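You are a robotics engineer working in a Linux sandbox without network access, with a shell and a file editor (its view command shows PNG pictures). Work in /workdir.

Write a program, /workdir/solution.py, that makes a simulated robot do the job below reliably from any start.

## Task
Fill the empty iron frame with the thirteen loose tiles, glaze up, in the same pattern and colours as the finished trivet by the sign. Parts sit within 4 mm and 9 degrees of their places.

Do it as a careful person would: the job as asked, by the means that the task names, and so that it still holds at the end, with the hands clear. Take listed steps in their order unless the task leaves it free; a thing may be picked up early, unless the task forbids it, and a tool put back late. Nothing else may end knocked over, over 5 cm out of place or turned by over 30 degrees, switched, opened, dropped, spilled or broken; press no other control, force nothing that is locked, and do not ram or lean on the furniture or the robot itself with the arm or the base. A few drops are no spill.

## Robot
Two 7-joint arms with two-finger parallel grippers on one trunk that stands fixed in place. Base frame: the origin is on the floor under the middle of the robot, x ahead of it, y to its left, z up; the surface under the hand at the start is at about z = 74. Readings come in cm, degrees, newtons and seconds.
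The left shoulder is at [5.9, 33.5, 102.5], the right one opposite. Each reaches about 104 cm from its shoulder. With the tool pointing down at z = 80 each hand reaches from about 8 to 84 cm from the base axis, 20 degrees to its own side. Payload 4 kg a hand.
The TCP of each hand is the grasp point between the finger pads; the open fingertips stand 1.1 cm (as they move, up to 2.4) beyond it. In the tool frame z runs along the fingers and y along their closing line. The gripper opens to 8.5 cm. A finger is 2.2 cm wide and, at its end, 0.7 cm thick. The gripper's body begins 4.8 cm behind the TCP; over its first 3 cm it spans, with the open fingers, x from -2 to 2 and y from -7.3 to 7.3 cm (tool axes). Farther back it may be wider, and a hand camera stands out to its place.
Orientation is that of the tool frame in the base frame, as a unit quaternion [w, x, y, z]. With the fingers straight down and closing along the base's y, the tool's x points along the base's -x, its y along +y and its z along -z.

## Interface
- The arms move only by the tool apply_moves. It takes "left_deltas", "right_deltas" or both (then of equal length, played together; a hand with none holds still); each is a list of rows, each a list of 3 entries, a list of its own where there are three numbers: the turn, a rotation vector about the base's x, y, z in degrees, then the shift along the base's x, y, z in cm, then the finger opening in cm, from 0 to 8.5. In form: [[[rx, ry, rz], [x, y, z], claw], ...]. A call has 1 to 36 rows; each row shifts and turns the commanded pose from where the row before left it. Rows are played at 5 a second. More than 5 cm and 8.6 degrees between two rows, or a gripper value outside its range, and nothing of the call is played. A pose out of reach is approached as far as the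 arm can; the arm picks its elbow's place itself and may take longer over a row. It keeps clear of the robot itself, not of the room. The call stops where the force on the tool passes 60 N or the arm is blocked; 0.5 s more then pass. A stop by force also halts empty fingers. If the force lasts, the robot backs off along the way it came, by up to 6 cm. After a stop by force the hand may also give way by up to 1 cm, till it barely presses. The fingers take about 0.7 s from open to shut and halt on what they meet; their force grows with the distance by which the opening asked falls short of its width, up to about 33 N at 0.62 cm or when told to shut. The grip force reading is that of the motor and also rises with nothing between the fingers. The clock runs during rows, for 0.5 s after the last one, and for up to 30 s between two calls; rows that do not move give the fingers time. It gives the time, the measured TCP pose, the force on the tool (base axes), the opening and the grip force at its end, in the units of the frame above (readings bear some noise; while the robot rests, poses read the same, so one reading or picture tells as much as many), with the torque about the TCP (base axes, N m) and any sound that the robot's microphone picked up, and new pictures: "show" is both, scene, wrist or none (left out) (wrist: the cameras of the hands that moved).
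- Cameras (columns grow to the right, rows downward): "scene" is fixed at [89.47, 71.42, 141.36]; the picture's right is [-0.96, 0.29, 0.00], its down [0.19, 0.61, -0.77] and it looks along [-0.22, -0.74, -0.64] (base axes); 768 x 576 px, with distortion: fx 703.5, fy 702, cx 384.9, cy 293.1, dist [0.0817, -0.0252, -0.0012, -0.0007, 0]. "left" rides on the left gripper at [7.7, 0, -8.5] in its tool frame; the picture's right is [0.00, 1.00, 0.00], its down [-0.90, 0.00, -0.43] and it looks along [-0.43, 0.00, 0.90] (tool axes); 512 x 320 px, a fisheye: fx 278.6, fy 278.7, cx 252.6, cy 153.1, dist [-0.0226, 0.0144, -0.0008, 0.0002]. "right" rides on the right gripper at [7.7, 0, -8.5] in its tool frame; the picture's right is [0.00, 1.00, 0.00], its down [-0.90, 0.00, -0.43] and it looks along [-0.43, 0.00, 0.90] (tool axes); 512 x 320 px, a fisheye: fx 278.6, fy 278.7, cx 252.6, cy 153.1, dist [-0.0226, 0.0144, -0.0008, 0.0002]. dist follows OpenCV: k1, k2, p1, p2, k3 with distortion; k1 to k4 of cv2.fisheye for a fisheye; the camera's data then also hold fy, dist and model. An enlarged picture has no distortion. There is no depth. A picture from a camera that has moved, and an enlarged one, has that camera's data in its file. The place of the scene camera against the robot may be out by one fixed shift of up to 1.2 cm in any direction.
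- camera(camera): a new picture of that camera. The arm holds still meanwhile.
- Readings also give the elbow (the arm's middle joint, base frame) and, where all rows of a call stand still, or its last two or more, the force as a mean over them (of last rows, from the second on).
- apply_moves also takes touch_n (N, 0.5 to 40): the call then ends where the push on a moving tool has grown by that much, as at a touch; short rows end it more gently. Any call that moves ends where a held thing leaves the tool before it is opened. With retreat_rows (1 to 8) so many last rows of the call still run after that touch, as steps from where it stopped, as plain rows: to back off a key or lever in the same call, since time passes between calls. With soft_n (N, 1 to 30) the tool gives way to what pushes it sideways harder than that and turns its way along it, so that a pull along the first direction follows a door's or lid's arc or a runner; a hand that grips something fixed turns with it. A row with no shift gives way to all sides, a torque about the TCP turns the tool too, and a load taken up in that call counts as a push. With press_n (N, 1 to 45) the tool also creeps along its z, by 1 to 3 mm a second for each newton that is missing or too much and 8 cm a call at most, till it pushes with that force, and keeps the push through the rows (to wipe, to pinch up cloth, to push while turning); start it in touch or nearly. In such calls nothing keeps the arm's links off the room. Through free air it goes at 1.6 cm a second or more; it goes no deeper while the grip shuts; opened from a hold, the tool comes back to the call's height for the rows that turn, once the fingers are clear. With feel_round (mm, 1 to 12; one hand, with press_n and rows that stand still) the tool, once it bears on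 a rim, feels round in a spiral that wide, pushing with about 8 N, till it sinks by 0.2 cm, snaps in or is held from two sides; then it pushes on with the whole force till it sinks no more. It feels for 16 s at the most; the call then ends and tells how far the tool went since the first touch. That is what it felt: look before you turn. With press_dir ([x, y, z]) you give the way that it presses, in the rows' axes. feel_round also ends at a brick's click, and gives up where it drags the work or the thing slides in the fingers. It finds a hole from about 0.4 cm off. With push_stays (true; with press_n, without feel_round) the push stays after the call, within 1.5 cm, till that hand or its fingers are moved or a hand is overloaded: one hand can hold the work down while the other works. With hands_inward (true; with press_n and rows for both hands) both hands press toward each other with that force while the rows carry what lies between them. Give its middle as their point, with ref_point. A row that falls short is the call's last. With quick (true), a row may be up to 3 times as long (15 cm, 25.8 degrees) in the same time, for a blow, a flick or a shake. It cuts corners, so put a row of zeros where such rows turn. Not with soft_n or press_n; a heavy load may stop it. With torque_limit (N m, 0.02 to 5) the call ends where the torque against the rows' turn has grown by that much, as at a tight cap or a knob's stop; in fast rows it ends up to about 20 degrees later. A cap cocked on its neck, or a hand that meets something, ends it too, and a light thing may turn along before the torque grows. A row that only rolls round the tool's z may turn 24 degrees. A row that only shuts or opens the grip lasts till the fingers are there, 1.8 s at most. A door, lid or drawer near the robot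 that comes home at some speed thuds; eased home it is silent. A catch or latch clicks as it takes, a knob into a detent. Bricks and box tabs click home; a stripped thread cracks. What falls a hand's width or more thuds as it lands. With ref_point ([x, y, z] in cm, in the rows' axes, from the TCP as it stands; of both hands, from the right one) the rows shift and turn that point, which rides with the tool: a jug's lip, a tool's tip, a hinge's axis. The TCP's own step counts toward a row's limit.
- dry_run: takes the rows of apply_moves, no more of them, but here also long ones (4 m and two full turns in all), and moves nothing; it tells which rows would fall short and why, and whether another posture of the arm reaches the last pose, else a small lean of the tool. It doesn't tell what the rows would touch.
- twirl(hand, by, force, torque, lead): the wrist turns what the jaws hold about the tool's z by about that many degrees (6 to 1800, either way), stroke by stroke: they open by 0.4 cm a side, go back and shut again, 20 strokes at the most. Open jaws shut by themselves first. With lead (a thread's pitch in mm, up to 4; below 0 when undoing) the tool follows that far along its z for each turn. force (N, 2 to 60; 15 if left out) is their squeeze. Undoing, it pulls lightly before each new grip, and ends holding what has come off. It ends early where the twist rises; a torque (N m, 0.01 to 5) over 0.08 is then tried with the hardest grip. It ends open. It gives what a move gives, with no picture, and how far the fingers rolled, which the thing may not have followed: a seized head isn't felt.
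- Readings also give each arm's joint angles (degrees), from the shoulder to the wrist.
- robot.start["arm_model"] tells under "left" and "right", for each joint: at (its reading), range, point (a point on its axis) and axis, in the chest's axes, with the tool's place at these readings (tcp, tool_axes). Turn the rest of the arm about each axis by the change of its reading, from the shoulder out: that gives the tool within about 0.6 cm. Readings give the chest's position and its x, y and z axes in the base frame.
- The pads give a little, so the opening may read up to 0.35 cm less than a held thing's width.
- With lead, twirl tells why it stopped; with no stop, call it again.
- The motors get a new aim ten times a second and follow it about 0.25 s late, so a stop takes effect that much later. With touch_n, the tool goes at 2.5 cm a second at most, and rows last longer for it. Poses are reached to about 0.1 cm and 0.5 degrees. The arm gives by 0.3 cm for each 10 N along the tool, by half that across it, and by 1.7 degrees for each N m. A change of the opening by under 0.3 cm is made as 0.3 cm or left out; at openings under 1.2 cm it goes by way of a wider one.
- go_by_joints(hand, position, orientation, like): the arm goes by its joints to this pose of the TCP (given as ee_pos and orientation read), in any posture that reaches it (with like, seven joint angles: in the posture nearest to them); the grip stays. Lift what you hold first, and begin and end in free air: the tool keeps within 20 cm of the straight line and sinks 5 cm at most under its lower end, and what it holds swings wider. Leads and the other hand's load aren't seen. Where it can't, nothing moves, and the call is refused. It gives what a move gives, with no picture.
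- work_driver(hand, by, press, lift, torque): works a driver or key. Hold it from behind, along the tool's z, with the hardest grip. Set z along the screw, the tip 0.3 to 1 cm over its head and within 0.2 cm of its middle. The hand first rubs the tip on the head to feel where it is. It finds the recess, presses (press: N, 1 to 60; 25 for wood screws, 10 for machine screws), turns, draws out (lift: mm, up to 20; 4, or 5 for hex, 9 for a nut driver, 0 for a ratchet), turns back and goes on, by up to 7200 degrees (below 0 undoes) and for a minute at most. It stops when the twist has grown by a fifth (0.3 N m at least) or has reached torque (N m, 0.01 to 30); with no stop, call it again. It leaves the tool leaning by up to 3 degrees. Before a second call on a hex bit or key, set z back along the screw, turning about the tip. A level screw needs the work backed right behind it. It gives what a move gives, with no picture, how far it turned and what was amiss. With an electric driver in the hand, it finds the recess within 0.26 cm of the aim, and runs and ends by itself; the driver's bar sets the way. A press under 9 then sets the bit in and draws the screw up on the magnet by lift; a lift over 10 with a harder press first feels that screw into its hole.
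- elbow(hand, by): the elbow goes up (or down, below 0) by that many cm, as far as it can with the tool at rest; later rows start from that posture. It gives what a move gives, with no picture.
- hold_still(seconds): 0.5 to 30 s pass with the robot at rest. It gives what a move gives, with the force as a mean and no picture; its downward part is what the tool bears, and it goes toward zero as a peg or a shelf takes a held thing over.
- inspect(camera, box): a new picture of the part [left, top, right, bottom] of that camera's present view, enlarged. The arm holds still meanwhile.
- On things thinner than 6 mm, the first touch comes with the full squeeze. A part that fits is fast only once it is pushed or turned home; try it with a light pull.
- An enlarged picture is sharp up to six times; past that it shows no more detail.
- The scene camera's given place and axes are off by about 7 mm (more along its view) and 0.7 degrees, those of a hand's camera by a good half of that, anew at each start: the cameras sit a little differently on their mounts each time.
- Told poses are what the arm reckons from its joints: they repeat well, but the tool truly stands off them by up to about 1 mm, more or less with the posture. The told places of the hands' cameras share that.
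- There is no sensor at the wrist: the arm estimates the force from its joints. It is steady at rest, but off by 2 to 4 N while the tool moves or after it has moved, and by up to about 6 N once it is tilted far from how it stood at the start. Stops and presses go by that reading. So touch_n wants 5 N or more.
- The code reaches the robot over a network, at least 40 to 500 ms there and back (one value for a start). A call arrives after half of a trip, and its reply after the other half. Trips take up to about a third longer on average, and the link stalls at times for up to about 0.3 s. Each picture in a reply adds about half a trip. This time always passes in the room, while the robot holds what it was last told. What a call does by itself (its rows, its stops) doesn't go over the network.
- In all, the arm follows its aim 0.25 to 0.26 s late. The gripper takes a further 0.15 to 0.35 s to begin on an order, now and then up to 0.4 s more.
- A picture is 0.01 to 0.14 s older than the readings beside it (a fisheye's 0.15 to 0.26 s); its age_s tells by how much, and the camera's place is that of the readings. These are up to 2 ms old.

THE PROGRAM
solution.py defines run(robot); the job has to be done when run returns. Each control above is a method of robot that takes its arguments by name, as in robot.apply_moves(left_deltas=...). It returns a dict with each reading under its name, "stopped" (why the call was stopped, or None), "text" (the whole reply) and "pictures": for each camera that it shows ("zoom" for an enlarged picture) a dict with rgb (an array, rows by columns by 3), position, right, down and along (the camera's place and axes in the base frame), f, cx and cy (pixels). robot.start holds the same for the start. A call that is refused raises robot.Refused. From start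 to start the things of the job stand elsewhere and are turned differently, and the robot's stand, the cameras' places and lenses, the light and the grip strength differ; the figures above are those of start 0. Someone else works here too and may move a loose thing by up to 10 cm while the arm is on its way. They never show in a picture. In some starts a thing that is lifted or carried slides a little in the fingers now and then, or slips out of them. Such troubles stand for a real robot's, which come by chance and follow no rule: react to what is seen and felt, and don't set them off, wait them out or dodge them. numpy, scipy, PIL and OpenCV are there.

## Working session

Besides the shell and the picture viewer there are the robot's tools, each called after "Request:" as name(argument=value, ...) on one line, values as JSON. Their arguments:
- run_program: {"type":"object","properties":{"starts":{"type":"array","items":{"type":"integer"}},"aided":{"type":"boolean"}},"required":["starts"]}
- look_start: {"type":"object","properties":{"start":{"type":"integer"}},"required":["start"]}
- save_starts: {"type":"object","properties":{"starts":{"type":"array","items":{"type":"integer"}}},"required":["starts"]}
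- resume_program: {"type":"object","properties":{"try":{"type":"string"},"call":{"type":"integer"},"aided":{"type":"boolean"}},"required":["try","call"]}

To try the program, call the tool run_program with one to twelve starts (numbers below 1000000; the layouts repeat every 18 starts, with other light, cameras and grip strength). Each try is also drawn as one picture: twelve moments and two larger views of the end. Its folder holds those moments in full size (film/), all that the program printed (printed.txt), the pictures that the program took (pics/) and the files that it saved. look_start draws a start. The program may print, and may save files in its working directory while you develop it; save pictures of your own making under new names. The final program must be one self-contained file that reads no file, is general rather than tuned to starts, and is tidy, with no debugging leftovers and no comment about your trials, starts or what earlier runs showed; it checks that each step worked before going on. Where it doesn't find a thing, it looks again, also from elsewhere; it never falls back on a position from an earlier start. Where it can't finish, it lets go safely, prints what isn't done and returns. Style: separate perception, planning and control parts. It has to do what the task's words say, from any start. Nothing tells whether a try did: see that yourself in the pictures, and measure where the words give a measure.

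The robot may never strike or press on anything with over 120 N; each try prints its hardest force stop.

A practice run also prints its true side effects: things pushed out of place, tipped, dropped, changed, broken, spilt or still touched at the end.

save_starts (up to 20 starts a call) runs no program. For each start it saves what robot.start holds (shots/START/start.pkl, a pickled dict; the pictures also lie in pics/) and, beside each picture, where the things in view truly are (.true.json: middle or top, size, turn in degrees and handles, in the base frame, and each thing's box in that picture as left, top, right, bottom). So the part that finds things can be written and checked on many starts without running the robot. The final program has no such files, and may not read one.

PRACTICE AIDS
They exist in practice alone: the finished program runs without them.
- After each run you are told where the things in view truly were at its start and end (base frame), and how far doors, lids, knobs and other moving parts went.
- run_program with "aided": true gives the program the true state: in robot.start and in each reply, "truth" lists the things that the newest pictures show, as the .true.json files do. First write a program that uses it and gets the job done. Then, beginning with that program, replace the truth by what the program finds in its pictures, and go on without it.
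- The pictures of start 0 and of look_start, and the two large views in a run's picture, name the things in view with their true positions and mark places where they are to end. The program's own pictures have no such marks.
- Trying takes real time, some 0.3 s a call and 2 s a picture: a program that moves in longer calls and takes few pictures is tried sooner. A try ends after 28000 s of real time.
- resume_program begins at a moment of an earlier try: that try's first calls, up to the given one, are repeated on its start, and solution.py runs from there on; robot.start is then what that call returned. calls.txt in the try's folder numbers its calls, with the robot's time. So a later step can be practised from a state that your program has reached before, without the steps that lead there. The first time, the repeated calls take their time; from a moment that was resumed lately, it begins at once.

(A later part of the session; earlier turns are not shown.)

```bash
cd /workdir && sed -n 1,420p src/b_perception.py
```

```text
# ======================================================================================
# Perception
# ======================================================================================

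# Spread of a first guess along x, y, z (cm) and about them (degrees).
LEVEL = (1.0, 1.0, 0.3, 0.1, 0.1, 10.0)
FREE = (1.0, 1.0, 1.0, 10.0, 10.0, 10.0)
SEATED = (1.0, 1.0, 0.02, 0.1, 0.1, 10.0)
GLAZE_TINTS = {"blue": 0.25, "green": 0.15, "yellow": 1.1, "white": 4.5}
RESTING_HEIGHTS = TABLE + np.array([TILE_HEIGHT, MOSAIC_TOP, MOSAIC_TOP + TILE_HEIGHT])
TILTS = [turn(np.append(polar(tilt, bearing), 0.0))
         for tilt, count in ((0, 1), (20, 6), (38, 9)) for bearing in np.arange(count) * 360 / count]
SURE_SCORE = 0.68


class View:
    """An enlarged picture of a hand's camera, with the camera's corrected pose."""

    def __init__(self, picture, lift, mount, opening):
        axes = np.column_stack([picture[name] for name in ("right", "down", "along")])
        self.told = raised(rigid(Rotation.from_matrix(axes).as_matrix(), picture["position"]), lift)
        self.pose = self.told @ mount
        self.focal, self.centre = picture["f"], np.array([picture["cx"], picture["cy"]])
        self.rgb = np.asarray(picture["rgb"], np.float32)
        self.light = 255 * (self.rgb / 255) ** 2.1  # edges blur evenly to both sides on this scale
        self.opening = opening

    def project(self, points):
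        local = (points - self.pose[:3, 3]) @ self.pose[:3, :3]
        return self.centre + self.focal * local[..., :2] / np.maximum(local[..., 2:], 1e-3)

    def level_plane(self, z):
        """The level plane at height z, with its origin on the camera's axis."""
        return rigid(None, self.pose[:3, 3] + self.pose[:3, 2] * (z - self.pose[2, 3]) / self.pose[2, 2])

    def settled(self, pose, z):
        """The level pose at height z that lies on the same line of sight."""
        eye = self.pose[:3, 3]
        return flat_pose(*(eye + (pose[:3, 3] - eye) * (z - eye[2]) / (pose[2, 3] - eye[2])), yaw_of(pose))

    def pixels_per_cm(self, point):
        return self.focal / max((point - self.pose[:3, 3]) @ self.pose[:3, 2], 1.0)

    @staticmethod
    def sample(pixels, image):
        return cv2.remap(image, pixels.astype(np.float32), None, cv2.INTER_LINEAR, borderMode=cv2.BORDER_REPLICATE)

    def sees(self, points):
        """Which points lie in the picture and are not behind the hand."""
        pixels = self.project(points)
        inside = np.all((pixels > 3) & (pixels < np.array(self.rgb.shape[1::-1]) - 4), axis=1)
        to_tool = CAMERA_IN_TOOL @ np.linalg.inv(self.told)
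        eye = transform(to_tool, self.pose[:3, 3])
        rays = transform(to_tool, points) - eye + 1e-9
        cuts = (hand_boxes(self.opening)[None] - eye) / rays[:, None, None]
        enter, leave = cuts.min(axis=2).max(axis=2), cuts.max(axis=2).min(axis=2)
        return inside & ~((enter < leave) & (enter < 1) & (leave > 0)).any(axis=1)

    def face_on(self, plane, half, step):
        """A plane, `half` steps to each side of its origin, as a picture with columns along its x and rows along its y."""
        columns, rows = np.meshgrid(*[step * np.arange(-half, half + 1)] * 2)
        points = transform(plane, np.dstack([columns, rows, np.zeros(rows.shape)]))
        shrink = step * self.pixels_per_cm(plane[:3, 3])
        return self.sample(self.project(points), cv2.GaussianBlur(self.rgb, (0, 0), max(0.4 * shrink, 0.3)))


@dataclass
class Fit:
    """A shape laid over a picture: the share of its outline that is `seen`, the share of that which lies on edges,
    and the same weighted by their strength."""
    shape: Shape
    pose: np.ndarray
    seen: float = 0.0
    support: float = 0.0
    strength: float = 0.0


def edge_offsets(view, shape, pose, reach):
    """For each mark on the outline: its point, outward normal, the best edge along it, and that edge's strength."""
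    upper, lower = transform(pose, shape.upper_marks), transform(pose, shape.lower_marks)
    half_runs = shape.mark_directions @ pose[:3, :3].T * shape.mark_lengths[:, None] / 2
    runs = (view.project(upper + half_runs) - view.project(upper - half_runs)) / 2
    normals = runs[:, ::-1] * [-1, 1] / np.maximum(np.linalg.norm(runs, axis=1), 1e-6)[:, None]
    bands = ((view.project(lower) - view.project(upper)) * normals).sum(axis=1).clip(0.0, 60.0)
    if shape is FRAME:
        upper, bands = np.where(bands[:, None] > 0, lower, upper), np.zeros(len(bands))

    scale = view.pixels_per_cm(pose[:3, 3])
    span, inner = int(2 * max(reach * scale, 1.5)), int(2 * max(0.15 * scale, 2.0))
    lead, extra = span + inner + 12, int(2 * bands.max()) + 6
    steps = np.arange(-lead, span + extra + 1) / 2
    pixels = (view.project(upper)[:, None, None] + steps[None, None, :, None] * normals[:, None, None]
              + np.linspace(-1, 1, 7)[None, :, None, None] * runs[:, None, None])
    profiles = view.sample(pixels.reshape(-1, len(steps), 2), view.light).reshape(len(upper), 7, -1, 3).mean(axis=1)
    slopes = gaussian_filter1d(profiles, 1.4, axis=1, order=1) * 2.8
    slopes = np.maximum(slopes.mean(axis=2), 0) * 1.7 if shape is FRAME else np.linalg.norm(slopes, axis=2)
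    slopes /= maximum_filter1d(profiles.mean(axis=2), 13, axis=1) + 10
    edges = slopes / (slopes + 0.15)

    window = np.arange(lead - span, lead + span + 1)
    response = edges[:, window]
    if shape is not FRAME:
        second = np.array([np.interp(window + 2 * band, np.arange(len(steps)), row) for band, row in zip(bands, edges)])
        clutter = maximum_filter1d(edges, inner, axis=1)[:, window - 7 - inner // 2]
        response = (response + second - clutter) / 2
    response = response - 0.03 * np.linspace(-1, 1, len(window)) ** 2
    best = response[:, 1:-1].argmax(axis=1) + 1
    before, peak, after = (response[np.arange(len(best)), best + k] for k in (-1, 0, 1))
    fraction = ((after - before) / (2 * np.maximum(2 * peak - before - after, 1e-6))).clip(-1, 1)
    is_peak = (peak >= before) & (peak >= after)
    return upper, normals, steps[window[best]] + fraction / 2, np.where(is_peak, peak, 0.0)


def behind_mosaic(view, frame, points):
    """Which points of a frame's outline its tiles may hide."""
    rays = view.pose[:3, 3] - points
    crossings = points + rays * (TABLE + MOSAIC_TOP - points[:, 2:]) / rays[:, 2:]
    return np.abs(transform(np.linalg.inv(frame), crossings)[:, :2]).max(axis=1) < PATTERN_HALF + 0.1


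def fit_outline(view, shape, guess, spread, reach=0.3):
    """Move a shape from a guess, at most about `reach` away, until its outline lies on the picture's edges."""
    pose, prior = guess.copy(), np.diag(1 / np.array(spread) ** 2)
    for width in (reach, 0.6 * reach, 0.3 * reach, 0.06, 0.04):
        points, normals, offsets, strengths = edge_offsets(view, shape, pose, width)
        visible = view.sees(points) & ~(behind_mosaic(view, pose, points) if shape is FRAME else np.False_)
        usable = visible & (strengths > 0.12)
        scale = view.pixels_per_cm(pose[:3, 3])
        moves = [np.eye(3)[k] for k in range(3)] + [np.cross(np.radians(np.eye(3)[k]), points - pose[:3, 3])
                                                    for k in range(3)]
        jacobian = np.column_stack([((view.project(points + 0.01 * move) - view.project(points)) * normals).sum(axis=1)
                                    for move in moves]) / 0.01
        drift = np.concatenate([pose[:3, 3] - guess[:3, 3], turn_vector(pose[:3, :3] @ guess[:3, :3].T)])
        step, tolerance = np.zeros(6), max(0.02 * scale, 0.8)
        for cutoff in np.geomspace(max(width * scale, tolerance), tolerance, 6):
            weights = usable / (1 + ((offsets - jacobian @ step) / cutoff) ** 2) ** 2 / tolerance ** 2
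            step = np.linalg.solve((jacobian.T * weights) @ jacobian + prior,
                                   (jacobian.T * weights) @ offsets - prior @ drift)
        pose = rigid(turn(step[3:]) @ pose[:3, :3], pose[:3, 3] + step[:3])
    on_edge = usable & (np.abs(offsets - jacobian @ step) < 1.5 * tolerance)
    count = max(visible.sum(), 1)
    return Fit(shape, pose, visible.mean(), on_edge.sum() / count, strengths[on_edge].sum() / count)


def tint(rgb, colour):
    """How much each pixel looks like a colour, on a scale that doesn't depend on the exposure."""
    red, green, blue = np.moveaxis(np.log(np.asarray(rgb, np.float32) + 12), -1, 0)
    if colour == "blue":
        return blue - np.maximum(red, green)
    if colour == "green":
        return green - np.maximum(red, blue)
    if colour == "yellow":
        return np.minimum(red, green) - blue
    if colour == "white":
        return np.minimum(red, np.minimum(green, blue))
    return -0.25 * np.maximum(red, np.maximum(green, blue))


def match_outline(view, shape, colour, plane, radius, step):
    """Scores and poses in a plane, up to `radius` from its origin, where the shape encloses that colour; best first."""
    margin, count = int(shape.radius / step) + 2, 2 * int(radius / step) + 1
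    image = cv2.GaussianBlur(tint(view.face_on(plane, count // 2 + margin, step), colour), (0, 0), 0.7)
    slopes = np.array([cv2.Sobel(image, -1, 1, 0), cv2.Sobel(image, -1, 0, 1)]) / 8
    slopes /= np.sqrt((slopes ** 2).sum(axis=0) + 0.06 ** 2)
    best, best_yaw = np.full((count, count), -1.0, np.float32), np.zeros((count, count))
    for yaw in np.linspace(0, shape.period, int(np.radians(shape.period) * shape.radius / step / 1.3), endpoint=False):
        rotation = turn([0, 0, yaw])[:2, :2]
        cells = np.rint(shape.upper_marks[:, :2] @ rotation.T / step).astype(int) + margin
        inward = (shape.mark_directions[:, 1::-1] * [-1, 1] @ rotation.T / len(cells)).astype(np.float32)
        score = np.zeros((count, count), np.float32)
        for (column, row), (along_x, along_y) in zip(cells, inward):
            part = slopes[:, row:row + count, column:column + count]
            score += along_x * part[0] + along_y * part[1]
        better = score > best
        best[better], best_yaw[better] = score[better], yaw
    rows, columns = np.nonzero((best == maximum_filter(best, int(2.0 / step) | 1)) & (best > 0.25))
    return [(score, plane @ flat_pose(step * (column - count // 2), step * (row - count // 2), 0, best_yaw[row, column]))
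            for score, row, column in sorted(zip(best[rows, columns], rows, columns), reverse=True)]


def face_colours(view, shape, pose):
    """The picture's colours at the visible points of a grid on a tile's top face."""
    grid = np.mgrid[-5:5:0.3, -5:5:0.3].reshape(2, -1).T
    contour = inset(shape.outline, 0.3).astype(np.float32)
    points = transform(pose, at_height(grid[[cv2.pointPolygonTest(contour, point, False) > 0 for point in grid]], 0.0))
    points = points[view.sees(points)]
    return view.sample(view.project(points)[None], view.rgb)[0] if len(points) else np.zeros((0, 3), np.float32)


def glaze_share(pixels, colour):
    """The share of pixels that show a glaze."""
    return float(np.mean(tint(pixels, colour) > GLAZE_TINTS[colour])) if len(pixels) else 0.0


def may_show(view, tile, pose):
    """Whether a tile's colour, or glare, is seen at a pose. White has no tint that outlasts the hand's shadow."""
    pixels = face_colours(view, tile.shape, pose)
    return tile.colour == "white" or glaze_share(pixels, tile.colour) + glaze_share(pixels, "white") > 0.6


def solve_mount(views, poses, z):
    """From several views of one tile at height z: the camera's offset from its told place, and the worst misfit."""
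    in_camera = [np.linalg.inv(view.pose) @ pose for view, pose in zip(views, poses)]

    def errors(values):
        mount, tile = rigid(turn(values[3:6]), values[:3]), flat_pose(*values[6:8], z, values[8])
        parts = [values[:6] / 0.4]
        for view, seen in zip(views, in_camera):
            camera = view.told @ mount
            pose = camera @ seen
            parts.append((pose[:3, 3] - tile[:3, 3]) @ camera[:3, :3] / [0.02, 0.02, 0.06])
            parts.append(turn_vector(pose[:3, :3] @ tile[:3, :3].T) / [0.6, 0.6, 0.15])
        return np.concatenate(parts)

    result = least_squares(errors, [0.0] * 6 + [*poses[0][:2, 3], yaw_of(poses[0])], loss="soft_l1")
    return rigid(turn(result.x[3:6]), result.x[:3]), float(np.abs(result.fun[6:]).max())


@dataclass(eq=False)
class Tile:
    shape: Shape
    colour: str
    pose: np.ndarray
    score: float = 1.0

    def __str__(self):
        return f"{self.colour} {self.shape.name}"


@dataclass(eq=False)
class Slot:
    """The place of one tile in the frame. Slots are filled in the order of their `rank`."""
    shape: Shape
    colour: str
    place: np.ndarray
    rank: int
    filled: bool = False

    def takes(self, tile):
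        return self.shape is tile.shape and self.colour == tile.colour

    def misfit(self, frame, pose):
        """How far a pose is from this slot: sideways, in turn, in height and in tilt."""
        goal = frame @ self.place
        return np.abs([apart(pose, goal), wrap(yaw_of(pose) - yaw_of(goal), self.shape.period),
                       pose[2, 3] - goal[2, 3], tilt_of(pose)])

    def holds(self, frame, pose):
        return bool(np.all(self.misfit(frame, pose) < [0.32, 7.0, 0.25, 4.5]))


@dataclass
class Scene:
    """What is known of the table: the frame to fill, the finished trivet and the tiles not yet in place."""
    frame: np.ndarray = None
    trivet: np.ndarray = None
    slots: list = field(default_factory=list)
    loose: list = field(default_factory=list)

    def open_slots(self):
        return [slot for slot in self.slots if not slot.filled]

    def unseen(self):
        """The kinds of tile that have more open slots than known loose tiles."""
        lack = collections.Counter((slot.shape, slot.colour) for slot in self.open_slots())
        return list(lack - collections.Counter((tile.shape, tile.colour) for tile in self.loose))

    def known_poses(self, colour):
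        """Where the tiles of a colour are known to lie, loose or in the frame."""
        return ([tile.pose for tile in self.loose if tile.colour == colour]
                + [self.frame @ slot.place for slot in self.slots if slot.filled and slot.colour == colour])


def sight_tiles(view, plane, radius, step):
    """What may be tiles near a plane. Those with a sure score lie about in it, and in full view."""
    tiles = [Tile(shape, colour, pose, score) for shape, colour in TILE_KINDS
             for score, pose in match_outline(view, shape, colour, plane, radius, step)
             if score > 0.35 and view.sees(transform(pose, shape.upper_marks)).mean() > 0.9]
    return [tile for tile in tiles if tile.score > SURE_SCORE
            or glaze_share(face_colours(view, tile.shape, tile.pose), tile.colour) > 0.5]


def distinct(tiles):
    """One sighting of each tile; earlier ones in the list win."""
    kept = []
    for tile in tiles:
        if not any(other.colour == tile.colour and apart(other.pose, tile.pose) < 2.0 for other in kept):
            kept.append(tile)
    return kept


def fit_tile(view, tile, radius, others=()):
    """The best fit of a tile, tilted in any way, near where it is thought to be and not on one of the `others`."""
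    def is_new(pose):
        return all(apart(pose, other) > 1.0 for other in others)

    def best_of(guesses):
        fits = [fit_outline(view, tile.shape, guess, FREE) for guess in guesses]
        fits = [fit for fit in fits if fit.seen > 0.3 and is_new(fit.pose) and may_show(view, tile, fit.pose)]
        return max(fits, key=lambda fit: fit.support, default=Fit(tile.shape, tile.pose))

    def best_matches(planes, colour, step, count):
        hits = [hit for plane in planes for hit in match_outline(view, tile.shape, colour, plane, radius, step)]
        return [pose for _, pose in sorted(hits, key=lambda hit: -hit[0]) if is_new(pose)][:count]

    best = best_of([tile.pose] + [pose for colour in sorted({tile.colour, "white"})  # glare can whiten any glaze
                                  for pose in best_matches([tile.pose], colour, 0.1, 1)])
    if best.support < 0.85:
        planes = [rigid(tilt, view.settled(tile.pose, tile.pose[2, 3] + rise)[:3, 3])
                  for tilt in TILTS for rise in (-1.0, 0.0, 1.0)]
        best = best_of([best.pose] + best_matches(planes, tile.colour, 0.15, 8))
    return best


def locate_tile(view, tile, radius=1.0, heights=RESTING_HEIGHTS, others=()):
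    """The exact pose of a tile, or None. It counts as level, and at one of `heights`, unless the picture says otherwise."""
    free = fit_tile(view, tile, radius, others)
    if free.support < 0.75:
        return None
    level = max((fit_outline(view, tile.shape, guess, LEVEL) for guess in (levelled(free.pose, free.pose[2, 3]), tile.pose)
                 if tilt_of(guess) < 2.0), key=lambda fit: fit.support)
    if level.support < free.support - 0.1 / free.seen ** 2 or apart(level.pose, free.pose) > 1.0:
        return alike(tile.shape, free.pose, tile.pose)
    doubt = 0.017 * np.linalg.norm(level.pose[:3, 3] - view.pose[:3, 3])
    height = next((height for height in heights if abs(height - level.pose[2, 3]) < doubt), level.pose[2, 3])
    return alike(tile.shape, view.settled(level.pose, height), tile.pose)


def glance_at_slot(view, frame, slot):
    """Whether a slot, seen from high above, is "bare", holds its tile ("seated"), or is "unclear"."""
    pixels = face_colours(view, slot.shape, frame @ slot.place)
    if sum(glaze_share(pixels, colour) for colour in GLAZE_TINTS) < 0.1 and len(pixels):
        return "bare"
    fit = fit_outline(view, slot.shape, frame @ slot.place, SEATED)
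    seated = glaze_share(pixels, slot.colour) > 0.95 and fit.support > 0.6 and slot.holds(frame, fit.pose)
    return "seated" if seated else "unclear"


def locate_frame(view, guess, radius):
    """The exact pose of the frame, if it lies within `radius` of a guess; else None."""
    guesses = [pose for _, pose in match_outline(view, FRAME, "iron", guess, radius, 0.2)[:1]] + [guess]
    fits = [fit_outline(view, FRAME, pose, LEVEL, reach) for pose in guesses for reach in (0.3, 0.9)]
    best = max(fits, key=lambda fit: fit.strength * fit.seen)
    if best.support < 0.7 or best.seen < 0.2 or abs(best.pose[2, 3] - TABLE - FRAME_RIM) > 0.5:
        return None
    return view.settled(alike(FRAME, best.pose, guess), TABLE + FRAME_RIM)


def frame_stands_at(view, frame):
    """Whether the frame's sides, in both directions, show about where they should."""
    points, _, _, strengths = edge_offsets(view, FRAME, frame, 0.5)
    visible = view.sees(points) & ~behind_mosaic(view, frame, points)
    along_x = np.abs(FRAME.mark_directions[:, 0]) > 0.5
    return all(np.mean(strengths[marks] > 0.3) > 0.3 for marks in (visible & along_x, visible & ~along_x)
               if marks.sum() > 6)


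def read_trivets(view, stars):
    """For each star with a whole rosette round it: the pose of that trivet's frame and its petals' colours."""
    for star in stars:
        middle = raised(view.settled(star, TABLE + MOSAIC_TOP), FRAME_RIM - MOSAIC_TOP)
        choices = [middle, middle @ flat_pose(0, 0, 0, 45)]
        petals = [face_colours(view, PETAL, middle @ place_in_frame(PETAL_ORIGIN, 45 * k)) for k in range(8)]
        corners = [np.concatenate([face_colours(view, CORNER, frame @ place_in_frame(CORNER_ORIGIN, 90 * k))
                                   for k in range(4)]) for frame in choices]
        if min(map(len, petals)) < 20 or min(map(len, corners)) < 100:
            continue
        shades = np.array([[np.percentile(tint(petal, colour), 25) for colour in ("blue", "green")] for petal in petals])
        if shades.max(axis=1).min() > 0.15:
            turned = int(np.argmax([np.mean(tint(corner, "white")) for corner in corners]))
            yield choices[turned], [("blue", "green")[k] for k in np.roll(shades.argmax(axis=1), -turned)]


def make_slots(petal_colours):
    """Corners and star go in while there is room to set them down; the petals are then guided by them."""
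    return ([Slot(CORNER, "white", place_in_frame(CORNER_ORIGIN, 90 * k), 0) for k in range(4)]
            + [Slot(STAR, "yellow", place_in_frame((0.0, 0.0), 0), 1)]
            + [Slot(PETAL, colour, place_in_frame(PETAL_ORIGIN, 45 * k), 3 - k % 2)
               for k, colour in enumerate(petal_colours)])
```

```bash
cd /workdir && cat src/c_planning.py src/d_control.py
```

```text
# ======================================================================================
# Planning
# ======================================================================================

WRIST_BEHIND_TOOL = 30.95
SURE_REACH, FULL_REACH = 71.5, 72.8
FINGER_ROOM = 0.7
CLEARANCE = 0.1
DEEP_GRIP = 1.4
DETOUR_COST = 5.0
PLACING_LEANS, FETCHING_LEANS = range(0, 21, 4), range(0, 51, 5)


class Setback(Exception):
    """A step did not work; the job goes on from a fresh look at the table."""


@dataclass(frozen=True)
class Pinch:
    """Where the pads meet a tile: the point between them, the camera's side, and their distance."""
    centre: tuple
    heading: float
    width: float
    cost: float

    def tool(self, lean, depth):
        """The tool in the tile's frame, with the fingers' lowest edge `depth` under the tile's top."""
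        rotation = tool_rotation(self.heading, lean)
        low_edge = np.append(self.centre - polar(PAD_HALF - lean / 50, self.heading), -depth)
        return rigid(rotation, low_edge - rotation @ [-PAD_HALF, 0.0, fingertip_depth(self.width)])


def pinches(pairs):
    """Both ways of putting the pads on each (point, opposite point, cost)."""
    found = []
    for one, other, cost in pairs:
        span = np.subtract(other, one)
        heading = np.degrees(np.arctan2(span[1], span[0])) - 90
        found += [Pinch(tuple(np.add(one, other) / 2), heading + half_turn, np.linalg.norm(span), cost)
                  for half_turn in (0, 180)]
    return found


def facing(shape, vertex, side):
    """A vertex of a shape, and the point opposite it on a side."""
    point, start, end = (shape.outline[k % len(shape.outline)] for k in (vertex, side, side + 1))
    return point, start + (end - start) * ((point - start) @ (end - start)) / ((end - start) @ (end - start))


ARM_OUTER, ARM_INNER = CORNER.outline[0, 0], CORNER.outline[3, 0]
PINCHES = {
    PETAL: pinches([(*facing(PETAL, 4, 1), 0.0), (*facing(PETAL, 2, 4), 0.0), (*facing(PETAL, 1, 3), 1.0),
                    (*facing(PETAL, 5, 2), 1.0), (PETAL.outline[0], PETAL.outline[3], DETOUR_COST)]),
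    STAR: pinches([(STAR.outline[k], STAR.outline[k + 8], 0.0) for k in range(1, 8, 2)]),
    CORNER: pinches([((-1.5, ARM_INNER), (-1.5, ARM_OUTER), 0.0), ((ARM_INNER, -1.5), (ARM_OUTER, -1.5), 0.0),
                     (np.full(2, ARM_INNER - PAD_HALF / np.sqrt(2)), np.full(2, ARM_OUTER), DETOUR_COST)]),
}


def shallow_grip(shape, lean):
    """The least depth that holds a tile well; the fingers must end above its neighbours."""
    return 1.1 if shape is STAR else 0.6 + (PAD_HALF - lean / 50) * np.sin(np.radians(lean))


@dataclass
class Move:
    """Take a tile with one hand, `grip` being the tool in the tile's frame, to a slot or to a spot on the table."""
    tile: Tile
    side: str
    pinch: Pinch
    grip: np.ndarray
    cost: float
    slot: Slot = None
    spot: np.ndarray = None


@dataclass
class Reach:
    """Where one arm can put its tool."""
    side: str
    shoulder: np.ndarray

    def outward(self, point):
        return np.degrees(np.arctan2(point[1] - self.shoulder[1], point[0] - self.shoulder[0]))

    def stretch(self, tool):
        return np.linalg.norm(tool[:3, 3] - WRIST_BEHIND_TOOL * tool[:3, 2] - self.shoulder)

    def strain(self, tool, reach=SURE_REACH):
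        """How awkward a pose is; infinite where the arm can't take it, or can't rise from it."""
        twist = abs(wrap(heading_of(tool) - self.outward(tool[:3, 3])))
        stretch = max(self.stretch(tool), self.stretch(raised(tool, 3.0)))
        if twist > 120 or stretch > reach or tool[1, 3] * np.sign(self.shoulder[1]) < -16:
            return np.inf
        return (twist / 120) ** 2 + max(stretch - 68, 0.0) / 5


@functools.lru_cache(maxsize=None)
def hand_points(narrowest, widest):
    """Points on the side of the hand that faces the work, while it closes between two openings."""
    points = []
    for opening in np.linspace(narrowest, widest, 3):
        for low, high in hand_boxes(opening):
            spacing = 0.25 if high[2] > -1.0 else 1.0
            xs, ys, zs = (np.linspace(a, b, int((b - a) / spacing) + 2) for a, b in zip(low, high))
            points += itertools.product(xs, ys, zs[-1:])
            points += itertools.product(xs[[0, -1]], ys[[0, -1]], zs)
    return np.array(points)


class Relief:
    """The height of what stands on the table, but for one tile."""
    ORIGIN, STEP, SIZE = np.array([15.0, -65.0]), 0.1, (1300, 1050)

    def __init__(self, scene, without=None):
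        self.heights = np.full(self.SIZE, TABLE, np.float32)
        self.add(scene.frame, square(FRAME_HALF), TABLE + FRAME_RIM, 0.15)
        self.add(scene.frame, square(FRAME_HALF - RIM_WIDTH), TABLE + FRAME_FLOOR, -0.15)
        self.add(scene.trivet, square(FRAME_HALF), TABLE + MOSAIC_TOP, 0.5)
        things = [(TABLE + MOSAIC_TOP, scene.frame @ slot.place, slot.shape, 0.2) for slot in scene.slots if slot.filled]
        things += [(transform(tile.pose, tile.shape.upper)[:, 2].max(), tile.pose, tile.shape, 0.3)
                   for tile in scene.loose if tile is not without]
        for top, pose, shape, margin in things:
            below = self.heights.copy()
            self.add(pose, shape.outline, top, margin)
            np.maximum(self.heights, below, out=self.heights)

    def add(self, pose, outline, height, margin):
        corners = transform(pose, at_height(inset(outline, -margin), 0.0))[:, :2]
        cv2.fillPoly(self.heights, [np.rint((corners - self.ORIGIN) / self.STEP).astype(np.int32)], float(height))

    def under(self, points):
        cells = np.clip(np.rint((points[:, :2] - self.ORIGIN) / self.STEP).astype(int), 0, np.array(self.SIZE[::-1]) - 1)
        return self.heights[cells[:, 1], cells[:, 0]]

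    def headroom(self, tool, width):
        """How far the hand can sink from a pose, round a thing of that width, before it meets something."""
        points = transform(tool, hand_points(round(width, 1), round(width + 2 * FINGER_ROOM, 1)))
        return (points[:, 2] - self.under(points)).min()

    def free_spots(self, radius):
        """Points of the table near the robot with nothing within `radius`."""
        room = cv2.distanceTransform((self.heights <= TABLE).astype(np.uint8), cv2.DIST_L2, 3) * self.STEP
        return [np.array([x, y], float) for x in range(46, 79, 2) for y in range(-30, 39, 2)
                if room[int((y - self.ORIGIN[1]) / self.STEP), int((x - self.ORIGIN[0]) / self.STEP)] > radius]


class Planner:
    """Chooses which tile goes where next, with which hand and grip."""

    def __init__(self, scene, reaches):
        self.scene, self.reaches = scene, reaches
        self.failures = collections.Counter()

    def blame(self, move, message):
        """A setback after which other grips are preferred to this move's."""
        self.failures[move.side, move.pinch] += 0.7
        return Setback(message)

    def ways_to_take(self, tile, leans, deep=False):
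        """Moves without a goal yet: every grip on the tile that an arm can reach with room for the hand."""
        relief, ways = Relief(self.scene, tile), []
        for reach, pinch, lean in itertools.product(self.reaches.values(), PINCHES[tile.shape], leans):
            depth = DEEP_GRIP if deep else shallow_grip(tile.shape, lean)
            tool = tile.pose @ pinch.tool(lean, depth)
            strain = reach.strain(tool, FULL_REACH if deep else SURE_REACH)
            if np.isfinite(strain):
                room = min(relief.headroom(tool, pinch.width) - CLEARANCE, 0.0)
                if depth + room >= shallow_grip(PETAL, lean) - 0.15:
                    cost = strain + lean / 12 + pinch.cost - 2 * room + self.failures[reach.side, pinch]
                    ways.append(Move(tile, reach.side, pinch, pinch.tool(lean, depth + room), cost))
        return sorted(ways, key=lambda way: way.cost)

    def into_slot(self, ways, slot):
        """The best of these ways that also lets the arm set the tile into a slot, or None."""
        moves = []
        for way, turned in itertools.product(ways, np.arange(0, 360, slot.shape.period)):
            goal = self.scene.frame @ slot.place @ flat_pose(0, 0, 0, turned)
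            cost = way.cost + self.reaches[way.side].strain(goal @ way.grip)
            if cost < DETOUR_COST:
                moves.append(replace(way, cost=cost, slot=slot, spot=goal))
        return min(moves, key=lambda move: move.cost, default=None)

    def onto_table(self, way, onward=True):
        """A move to a free spot of the table (with `onward`, one from which the tile can go to its slot), or None."""
        tile, reach = way.tile, self.reaches[way.side]
        slots = [slot for slot in self.scene.open_slots() if slot.takes(tile) and onward]
        spots = Relief(self.scene, tile).free_spots(tile.shape.radius + 2.5)
        for spot in sorted(spots, key=lambda spot: np.linalg.norm(spot - tile.pose[:2, 3])):
            if np.linalg.norm(spot - reach.shoulder[:2]) > 66:
                continue
            for twist in (0, -30, 30):
                pose = flat_pose(*spot, TABLE + TILE_HEIGHT, reach.outward(spot) + twist - heading_of(way.grip))
                if not np.isfinite(reach.strain(pose @ way.grip)):
                    continue
                if Relief(self.scene, tile).headroom(pose @ way.grip, way.pinch.width) < CLEARANCE - 0.05:
                    continue
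                ways = self.ways_to_take(replace(tile, pose=pose), PLACING_LEANS)
                if not slots or any(self.into_slot(ways, slot) for slot in slots):
                    return replace(way, slot=None, spot=pose)
        return None

    def set_aside(self, tile):
        for way in self.ways_to_take(tile, FETCHING_LEANS, deep=True)[:3]:
            move = self.onto_table(way)
            if move:
                return move
        return None

    def next_move(self, side):
        """Tiles astray on the frame go first; then the open slots of the lowest rank. `side` is the hand at work."""
        scene = self.scene
        strays = [tile for tile in scene.loose if within_frame(scene.frame, tile.pose, 1.0)]
        for tile in sorted(strays, key=lambda tile: -tile.pose[2, 3]):
            move = self.set_aside(tile)
            if move:
                return move
        for rank in sorted({slot.rank for slot in scene.open_slots()}):
            slots = [slot for slot in scene.open_slots() if slot.rank == rank
                     and all(apart(tile.pose, scene.frame @ slot.place) > 4.0 for tile in strays)]
            tiles = [tile for tile in scene.loose if tile not in strays and any(slot.takes(tile) for slot in slots)]
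            if not tiles:
                continue
            ways = [self.ways_to_take(tile, PLACING_LEANS) for tile in tiles]
            moves = [[self.into_slot(options, slot) if slot.takes(tile) else None for slot in slots]
                     for tile, options in zip(tiles, ways)]
            pairs = list(zip(*linear_sum_assignment([[move.cost if move else 2 * DETOUR_COST for move in row] for row in moves])))
            direct = [moves[row][column] for row, column in pairs if moves[row][column]]
            if direct:
                return min(direct, key=lambda move: (move.side != side, move.cost))
            for tile in tiles:
                move = self.set_aside(tile)
                if move:
                    return move
        return None


# ======================================================================================
# Control
# ======================================================================================

MAX_ROWS = 36
ROW_TURN = 8.0
SQUEEZE = 0.7
EASY_POSTURE = [0.0, 20.0, 0.0, 100.0, 0.0, 60.0, 0.0]


class Arm:
    """One arm with its gripper and camera."""

    def __init__(self, robot, side):
        self.robot, self.side = robot, side
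        self.sign = 1.0 if side == "left" else -1.0
        self.lens = robot.start["pictures"][side]
        self.reach = Reach(side, np.add(robot.start["chest position"], robot.start["arm_model"][side]["point"][1]))
        self.lift, self.mount, self.calibrated = 0.0, np.eye(4), False
        self.read(robot.start)
        self.claw = min(self.opening, 8.5)

    def read(self, reply):
        w, x, y, z = reply[f"{self.side}_orientation"]
        self.tool = raised(rigid(Rotation.from_quat([x, y, z, w]).as_matrix(), reply[f"{self.side}_ee_pos"]), self.lift)
        self.opening, self.joints = reply[f"{self.side}_width"], reply[f"{self.side}_joint angles"]

    def correct(self, lift, mount):
        """From now on, reckon with the readings' error in height and the camera's offset on its mount."""
        self.tool, self.lift, self.mount, self.calibrated = raised(self.tool, lift), lift, mount, True

    def call(self, control, **arguments):
        try:
            return getattr(self.robot, control)(**arguments)
        except self.robot.Refused as refusal:
            raise Setback(f"the robot refused {control}: {refusal}") from refusal

    def fingertip_height(self, tool=None):
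        """The height of the hand's lowest point."""
        return transform(self.tool if tool is None else tool, hand_points(*[round(self.opening, 1)] * 2))[:, 2].min()

    def with_fingertips_at(self, tool, z):
        return raised(tool, z - self.fingertip_height(tool))

    def holds(self):
        return self.opening > self.claw + 0.3

    def contorted(self):
        """Whether the wrist has folded over or the elbow has swung far aside."""
        return self.joints[5] < 5 or abs(self.joints[2]) > 65 or abs(self.joints[4]) > 80

    def unwound_heading(self, tool):
        """The heading, counted so that the wrist never turns through its stop."""
        return wrap(heading_of(tool) + 25 * self.sign) - 25 * self.sign

    def rows_between(self, start, goal, stride):
        first, last = self.unwound_heading(start), self.unwound_heading(goal)
        bearing = turn([0, 0, -first]) @ start[:3, :3]
        swing = turn_vector(turn([0, 0, -last]) @ goal[:3, :3] @ bearing.T)
        shift = goal[:3, 3] - start[:3, 3]
        count = int(max(1, np.ceil(np.linalg.norm(shift) / stride),
                        np.ceil(np.linalg.norm(np.abs(swing) + [0, 0, abs(last - first)]) / ROW_TURN)))
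        rotations = [turn([0, 0, first + part * (last - first)]) @ turn(part * swing) @ bearing
                     for part in np.linspace(0, 1, count + 1)]
        return [[turn_vector(after @ before.T).tolist(), (shift / count).tolist(), self.claw]
                for before, after in zip(rotations, rotations[1:])]

    def still_rows(self, count):
        return [[[0.0, 0.0, 0.0], [0.0, 0.0, 0.0], self.claw]] * count

    def play(self, rows, **options):
        """Play rows; tells why the robot stopped, or None."""
        for first in range(0, len(rows), MAX_ROWS):
            reply = self.call("apply_moves", **{f"{self.side}_deltas": rows[first:first + MAX_ROWS]}, **options)
            self.read(reply)
            if reply["stopped"]:
                return reply["stopped"]
        return None

    def travel(self, *waypoints, stride=4.0, claw=None):
        """Go through free air along straight lines, and come to rest."""
        self.claw = self.claw if claw is None else float(np.clip(claw, 0.0, 8.5))
        rows = [row for start, goal in zip((self.tool,) + waypoints, waypoints)
                for row in self.rows_between(start, goal, stride)]
        stopped = self.play(rows + self.still_rows(2))
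        if stopped:
            raise Setback(f"the {self.side} arm was stopped: {stopped}")
        if np.linalg.norm(self.tool[:3, 3] - waypoints[-1][:3, 3]) > 1.5:
            raise Setback(f"the {self.side} arm fell short of its goal")

    def unfold_to(self, goal):
        """Go to a pose by the joints, into an easy posture."""
        x, y, z, w = Rotation.from_matrix(goal[:3, :3]).as_quat().tolist()
        self.read(self.call("go_by_joints", hand=self.side, position=raised(goal, -self.lift)[:3, 3].tolist(),
                            orientation=[w, x, y, z], like=EASY_POSTURE))

    def feel_to(self, goal, stride=0.4, force=7.0):
        """Go slowly to a pose; tells whether it got there without being stopped."""
        return self.play(self.rows_between(self.tool, goal, stride) + self.still_rows(1), touch_n=force) is None

    def set_claw(self, opening):
        self.claw = float(np.clip(opening, 0.0, 8.5))
        self.play(self.still_rows(2))

    def look(self, point, radius):
        """An enlarged picture of what lies within `radius` of a point."""
        local = transform(np.linalg.inv(self.tool @ CAMERA_IN_TOOL @ self.mount), point)
        ends = (local[:2] + radius * np.array([[-1, 0], [1, 0], [0, -1], [0, 1]])) / max(local[2], 3.0)
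        lengths = np.maximum(np.linalg.norm(ends, axis=1, keepdims=True), 1e-6)
        pixels = self.lens["f"] * ends * np.arctan(lengths) / lengths + [self.lens["cx"], self.lens["cy"]]
        size = np.array(self.lens["rgb"].shape[1::-1])
        low = np.clip(pixels.min(axis=0), 0, size - 16)
        high = np.clip(pixels.max(axis=0), low + 16, size)
        reply = self.call("inspect", camera=self.side, box=[int(edge) for edge in (*low, *high)])
        return View(reply["pictures"]["zoom"], self.lift, self.mount, self.opening)
```

```bash
cd /workdir && cat src/e_job.py
```

```text
# ======================================================================================
# The job
# ======================================================================================

MAX_ROUNDS = 30
TRAVEL_HEIGHT = TABLE + 6.0
CARRY_HEIGHT = TABLE + MOSAIC_TOP + TILE_HEIGHT + 0.8

# Hand, place of its camera and heading. The main views cover the table; the others see it from elsewhere.
MAIN_VIEWS = (("left", (76, 20, 111), 0), ("left", (52, 20, 111), 0),
              ("right", (52, -17, 111), 0), ("right", (76, -17, 111), 0))
OTHER_VIEWS = (("right", (64, -34, 108), -20), ("right", (38, -12, 108), 0), ("right", (66, -4, 112), 20),
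               ("left", (38, 16, 108), 0), ("left", (64, 36, 108), 20), ("left", (80, 8, 106), -20))
# Turn from the outward heading, lean, and place of the TCP from a tile, along the heading, across it and up.
CALIBRATION_VIEWS = ((0, 25, (-2, 5, 11)), (90, 0, (0, 0, 6)), (0, 0, (0, -3, 4.5)), (-90, 0, (0, 0, 6)))


class Job:
    def __init__(self, robot):
        self.arms = {side: Arm(robot, side) for side in ("left", "right")}
        self.arm = self.arms["left"]
        self.scene = Scene()
        self.planner = Planner(self.scene, {side: arm.reach for side, arm in self.arms.items()})
        self.held = None
        self.mirages = []

    # ---------------------------------------------------------------------------- hands

    def rise(self, height=TRAVEL_HEIGHT):
        if self.arm.fingertip_height() < height - 0.5:
            self.arm.travel(self.arm.with_fingertips_at(self.arm.tool, height), stride=1.5)

    def park(self):
        arm = self.arm
        home = rigid(tool_rotation(0, 0), (42.0, 40.0 * arm.sign, 98.0))
        if arm.contorted():
            self.rise(TABLE + 16.0)
            arm.unfold_to(home)
        elif apart(arm.tool, home) > 2.0:
            arm.travel(home)

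    def use(self, side):
        """Work with one arm, with the other out of its way."""
        if side != self.arm.side or self.arm.contorted():
            self.park()
        self.arm = self.arms[side]
        return self.arm

    # ---------------------------------------------------------------------------- calibration

    def calibrate(self, side):
        """Learn the camera's place by seeing a petal from four sides, and the table's height by touching it."""
        viewpoints = [point for point in MAIN_VIEWS + OTHER_VIEWS if point[0] == side]
        for viewpoint in sorted(viewpoints, key=lambda point: abs(point[1][0] - 55)):
            tiles = [tile for tile in self.look_at_table(*viewpoint)[1] if tile.score > SURE_SCORE]
            arm, stars = self.arm, [tile.pose for tile in tiles if tile.shape is STAR]
            petals = [tile for tile in tiles if tile.shape is PETAL
                      and all(apart(tile.pose, star) > 6.0 for star in stars)
                      and np.linalg.norm(tile.pose[:2, 3] - arm.reach.shoulder[:2]) < 68]
            for tile in sorted(petals, key=lambda tile: np.linalg.norm(tile.pose[:2, 3] - (60.0, 12.0 * arm.sign)))[:2]:
                if self.calibrate_on(tile):
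                    return
        raise Setback(f"the {side} hand found no tile to set its camera by")

    def calibrate_on(self, tile):
        arm, views, poses = self.arm, [], []
        outward = arm.reach.outward(tile.pose[:3, 3])
        for twist, lean, offset in CALIBRATION_VIEWS:
            heading = outward + twist * arm.sign
            arm.travel(rigid(tool_rotation(heading, lean), tile.pose[:3, 3] + turn([0, 0, heading]) @ offset), claw=8.5)
            views.append(arm.look(tile.pose[:3, 3], 4.8 if poses else 6.0))
            fit = fit_tile(views[-1], tile, 2.5)
            if fit.support < 0.85:
                return False
            poses.append(alike(tile.shape, fit.pose, tile.pose))
            tile.pose = levelled(poses[-1], poses[-1][2, 3])
        above = rigid(tool_rotation(outward, 0), np.mean([pose[:3, 3] for pose in poses], axis=0) + [0, 0, 4.7])
        arm.travel(above, claw=0.0)
        touched = not arm.feel_to(raised(above, -4.2), stride=0.25)
        top = arm.fingertip_height()
        arm.travel(raised(above, 2.5))
        mount, misfit = solve_mount(views, poses, top)
        if touched and misfit < 4.0:
            arm.correct(TABLE + TILE_HEIGHT - top, mount)
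        return arm.calibrated

    # ---------------------------------------------------------------------------- looking

    def look_at_table(self, side, eye, heading):
        arm = self.use(side)
        arm.travel(tool_for_eye(eye, heading, 25), claw=8.5)
        view = arm.look(np.append(eye[:2] + polar(8.0, heading), TABLE), 30.0)
        return view, sight_tiles(view, view.level_plane(TABLE + TILE_HEIGHT), 30.0, 0.2)

    def look_down(self, point, height, radius):
        """A picture of a point from about `height` above it, by the hand at work."""
        arm = self.arm
        outward = arm.reach.outward(point)
        for back in range(2, 20, 2):
            tool = tool_for_eye(point + np.append(polar(-back, outward), height), outward, 25)
            if arm.reach.stretch(tool) < SURE_REACH:
                break
        arm.travel(tool, claw=8.5)
        return arm.look(point, radius)

    def look_closely(self, tile, radius, others=()):
        """The pose of a tile that may lie in any way within `radius` of where it is thought to be, or None."""
        view = self.look_down(tile.pose[:3, 3], 17.0, tile.shape.radius + radius + 0.5)
        return locate_tile(view, tile, radius, others=others)

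    def measure_frame(self, guess, radius):
        """Note the frame's pose as the hand at work sees it from above; gives that view, or None."""
        for _ in range(2):
            view = self.look_down(guess[:3, 3], 21.0, 12.5)
            frame = locate_frame(view, guess, radius)
            if frame is None or apart(frame, self.scene.trivet) < 10.0:
                return None
            if apart(frame, guess) < 3.0:
                self.scene.frame = frame
                return view
            guess = frame
        return None

    def find_frame(self, tour):
        """Find the finished trivet and the frame to be filled; gives a view of the frame from above."""
        scene, guesses = self.scene, []
        view = None if scene.frame is None else self.measure_frame(scene.frame, 11.0)
        while view is None:
            table_view, tiles = next(tour, (None, None))
            if table_view is None:
                raise Setback("the frame or the finished trivet is not in view")
            self.note_trivet(table_view, tiles)
            guesses += match_outline(table_view, FRAME, "iron", table_view.level_plane(TABLE + FRAME_RIM), 28.0, 0.3)
            guesses.sort(key=lambda hit: hit[0])
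            while view is None and scene.trivet is not None and guesses:
                score, guess = guesses.pop()
                if score > 0.5 and apart(guess, scene.trivet) > 10.0:
                    view = self.measure_frame(guess, 11.0)
        return view

    def note_trivet(self, view, tiles):
        scene = self.scene
        stars = [tile.pose for tile in tiles if tile.shape is STAR and tile.score > SURE_SCORE]
        for trivet, colours in read_trivets(view, stars):
            if scene.frame is None or apart(trivet, scene.trivet) < apart(trivet, scene.frame):
                scene.trivet, scene.slots = trivet, scene.slots or make_slots(colours)

    def read_slots(self, view, slots):
        """Note which of these slots are filled; gives the tiles that lie at one of them, but not in it."""
        scene, strays = self.scene, []
        for slot in slots:
            glance = glance_at_slot(view, scene.frame, slot)
            if glance == "bare":
                slot.filled = False
            elif glance == "unclear" or not slot.filled:
                tile = Tile(slot.shape, slot.colour, scene.frame @ slot.place)
                tile.pose = self.look_closely(tile, 1.2)
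                if tile.pose is not None:
                    slot.filled = slot.holds(scene.frame, tile.pose)
                    strays += [] if slot.filled else [tile]
        return strays

    def follow_hints(self, hints, located):
        """Look closely at the likeliest places of the tiles that are still unseen."""
        scene = self.scene
        for shape, colour in scene.unseen():
            likely = [hint for hint in distinct(hints) if hint.colour == colour
                      and all(apart(hint.pose, pose) > 1.5 for pose in scene.known_poses(colour))
                      and all(apart(hint.pose, tile.pose) > 2.0 for tile in self.mirages if tile.colour == colour)]
            for hint in likely[:4]:
                if (shape, colour) not in scene.unseen():
                    break
                if hint.pose[1, 3] * self.arm.sign < -8.0:
                    self.use("left" if hint.pose[1, 3] > 0 else "right")
                pose = self.look_closely(hint, 2.5, scene.known_poses(colour))
                if pose is None:
                    self.mirages.append(hint)
                else:
                    located.append(Tile(shape, colour, pose))
                    scene.loose.append(located[-1])

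    def survey(self):
        """Look round until the trivet, the frame and every tile are accounted for, or no new view is left."""
        scene = self.scene
        viewpoints = sorted(MAIN_VIEWS, key=lambda point: point[0] != self.arm.side) + list(OTHER_VIEWS)
        tour, second_tour = itertools.tee(self.look_at_table(*point) for point in viewpoints)
        view = self.find_frame(tour)
        scene.loose = located = distinct(self.read_slots(view, scene.slots))
        if not scene.open_slots():
            return
        sightings = sight_tiles(view, raised(scene.frame, MOSAIC_TOP - FRAME_RIM + 0.4), 10.0, 0.15)
        sightings = [replace(tile, score=min(tile.score, SURE_SCORE)) for tile in sightings]
        for count, (view, tiles) in enumerate(second_tour, 1):
            self.note_trivet(view, tiles)
            sightings = sorted((tile for tile in sightings + tiles if not within_frame(scene.trivet, tile.pose, 1.5)),
                               key=lambda tile: -tile.score)
            scene.loose = distinct(located + [tile for tile in sightings if tile.score > SURE_SCORE
                                              and not within_frame(scene.frame, tile.pose, 1.0)])
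            if count >= len(MAIN_VIEWS):
                self.follow_hints(sightings, located)
            if not scene.unseen():
                return

    # ---------------------------------------------------------------------------- moving a tile

    def pick(self, move):
        arm, tile = self.use(move.side), move.tile
        top = transform(tile.pose, tile.shape.upper)[:, 2].max()
        arm.travel(arm.with_fingertips_at(tile.pose @ move.grip, max(TRAVEL_HEIGHT, top + 3.0)), claw=8.5)
        pose = locate_tile(arm.look(tile.pose[:3, 3], tile.shape.radius + 1.5), tile)
        if pose is None:
            raise Setback(f"the {tile} is not where it was")
        tile.pose = pose
        arm.travel(pose @ raised(move.grip, 2.3), stride=0.8, claw=move.pinch.width + 2 * FINGER_ROOM)
        if not arm.feel_to(pose @ move.grip):
            raise self.planner.blame(move, f"the fingers met something on their way to the {tile}")
        arm.set_claw(move.pinch.width - SQUEEZE)
        if abs(arm.opening - move.pinch.width) > 0.3:
            arm.set_claw(move.pinch.width + 2 * FINGER_ROOM)
            raise self.planner.blame(move, f"the fingers did not close on the {tile} as they should")
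        self.held = move

    def check_hold(self):
        if not self.arm.holds():
            raise Setback(f"the {self.held.tile} slipped out of the fingers")

    def carry(self, goal):
        """Lift the held tile just over the mosaic's height and bring it over a goal."""
        arm, move = self.arm, self.held
        pose = arm.tool @ np.linalg.inv(move.grip)
        sag = pose[2, 3] - transform(pose, move.tile.shape.upper)[:, 2].min()
        arm.travel(raised(arm.tool, max(CARRY_HEIGHT + sag - pose[2, 3], 1.5)), stride=1.0)
        self.check_hold()
        arm.travel(levelled(goal, CARRY_HEIGHT + sag) @ move.grip, stride=3.0)
        self.check_hold()

    def see_grip(self):
        """Note where the held tile really sits in the fingers; tells whether it still sits well."""
        arm, move = self.arm, self.held
        tile = replace(move.tile, pose=arm.tool @ np.linalg.inv(move.grip))
        pose = locate_tile(arm.look(tile.pose[:3, 3], tile.shape.radius + 1.0), tile, 0.7, [tile.pose[2, 3]])
        if pose is None or tilt_of(pose) > 12.0:
            return False
        move.grip = np.linalg.inv(pose) @ arm.tool
        return True

    def lower_to(self, goal):
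        """Lower the held tile to a goal, as far as there is room for the fingers; tells whether it got there."""
        arm, move = self.arm, self.held
        tool = goal @ move.grip
        tool = raised(tool, max(0.0, CLEARANCE - Relief(self.scene, move.tile).headroom(tool, move.pinch.width)))
        arm.feel_to(tool, stride=0.25 if move.slot else 0.4)
        self.check_hold()
        return arm.tool[2, 3] - tool[2, 3] < 0.3

    def let_go(self):
        self.arm.set_claw(self.held.pinch.width + FINGER_ROOM)
        self.held = None
        self.rise(self.arm.fingertip_height() + 3.0)

    def place(self, move):
        scene, arm, tile = self.scene, self.use(move.side), move.tile
        planned_frame, filled = scene.frame, [slot for slot in scene.slots if slot.filled]
        view = self.measure_frame(planned_frame, 1.0)
        if view is None:
            raise Setback("the frame is not where it was")
        if self.read_slots(view, filled) or not all(slot.filled for slot in filled):
            raise Setback("a tile has left its place in the frame")
        goal = scene.frame @ np.linalg.inv(planned_frame) @ move.spot
        self.pick(move)
        self.carry(goal)
        if not frame_stands_at(arm.look(scene.frame[:3, 3], 11.0), scene.frame):
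            raise Setback("the frame has moved")
        if not self.see_grip():
            raise Setback(f"the {tile} does not sit well in the fingers")
        for height in (1.85, 1.3):
            free = arm.feel_to(raised(goal @ move.grip, height), stride=0.25)
            self.check_hold()
            if not free:
                raise self.planner.blame(move, f"the {tile} met something over its place")
        if not self.lower_to(goal):
            raise self.planner.blame(move, f"the {tile} did not go down into its place")
        self.let_go()
        tile.pose = goal
        pose = locate_tile(arm.look(goal[:3, 3], tile.shape.radius + 1.5), tile, 0.6)
        if pose is None or not move.slot.holds(scene.frame, pose):
            raise self.planner.blame(move, f"the {tile} does not lie well in its place")
        move.slot.filled = True
        scene.loose.remove(tile)

    def put_down(self):
        """Bring the held tile to its spot on the table."""
        move = self.held
        self.carry(move.spot)
        self.see_grip()
        self.lower_to(move.spot)
        self.let_go()
        move.tile.pose = move.spot

    def free_hand(self):
        """Get the hand empty and up: what it still holds goes onto a free spot of the table."""
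        if self.held is not None and self.arm.holds():
            aside = self.planner.onto_table(self.held) or self.planner.onto_table(self.held, onward=False)
            self.held = aside or replace(self.held, slot=None, spot=levelled(self.held.tile.pose, TABLE + TILE_HEIGHT))
            self.put_down()
        elif self.held is not None:
            self.let_go()
        self.rise(TRAVEL_HEIGHT + 3.0)

    # ---------------------------------------------------------------------------- the whole

    def work_round(self):
        """Survey the table, then move tiles while that holds good; tells whether there was anything to do."""
        for side in ("right", "left"):
            if not self.arms[side].calibrated:
                self.calibrate(side)
        self.survey()
        moves = 0
        while (move := self.planner.next_move(self.arm.side)) is not None:
            moves += 1
            astray = within_frame(self.scene.frame, move.tile.pose, 1.0)
            if move.slot:
                self.place(move)
            else:
                self.pick(move)
                self.put_down()
            if astray or moves > 25:
                break
        return moves > 0

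    def work(self):
        for _ in range(MAX_ROUNDS):
            try:
                self.free_hand()
                if not self.work_round():
                    break
            except Setback as setback:
                print(f"Setback: {setback}.")
        self.free_hand()
        self.park()
        missing = [f"{slot.colour} {slot.shape.name}" for slot in self.scene.open_slots()]
        print("Done." if self.scene.slots and not missing else f"Not done. Not in place: {', '.join(missing) or 'all tiles'}.")


def run(robot):
    Job(robot).work()
```

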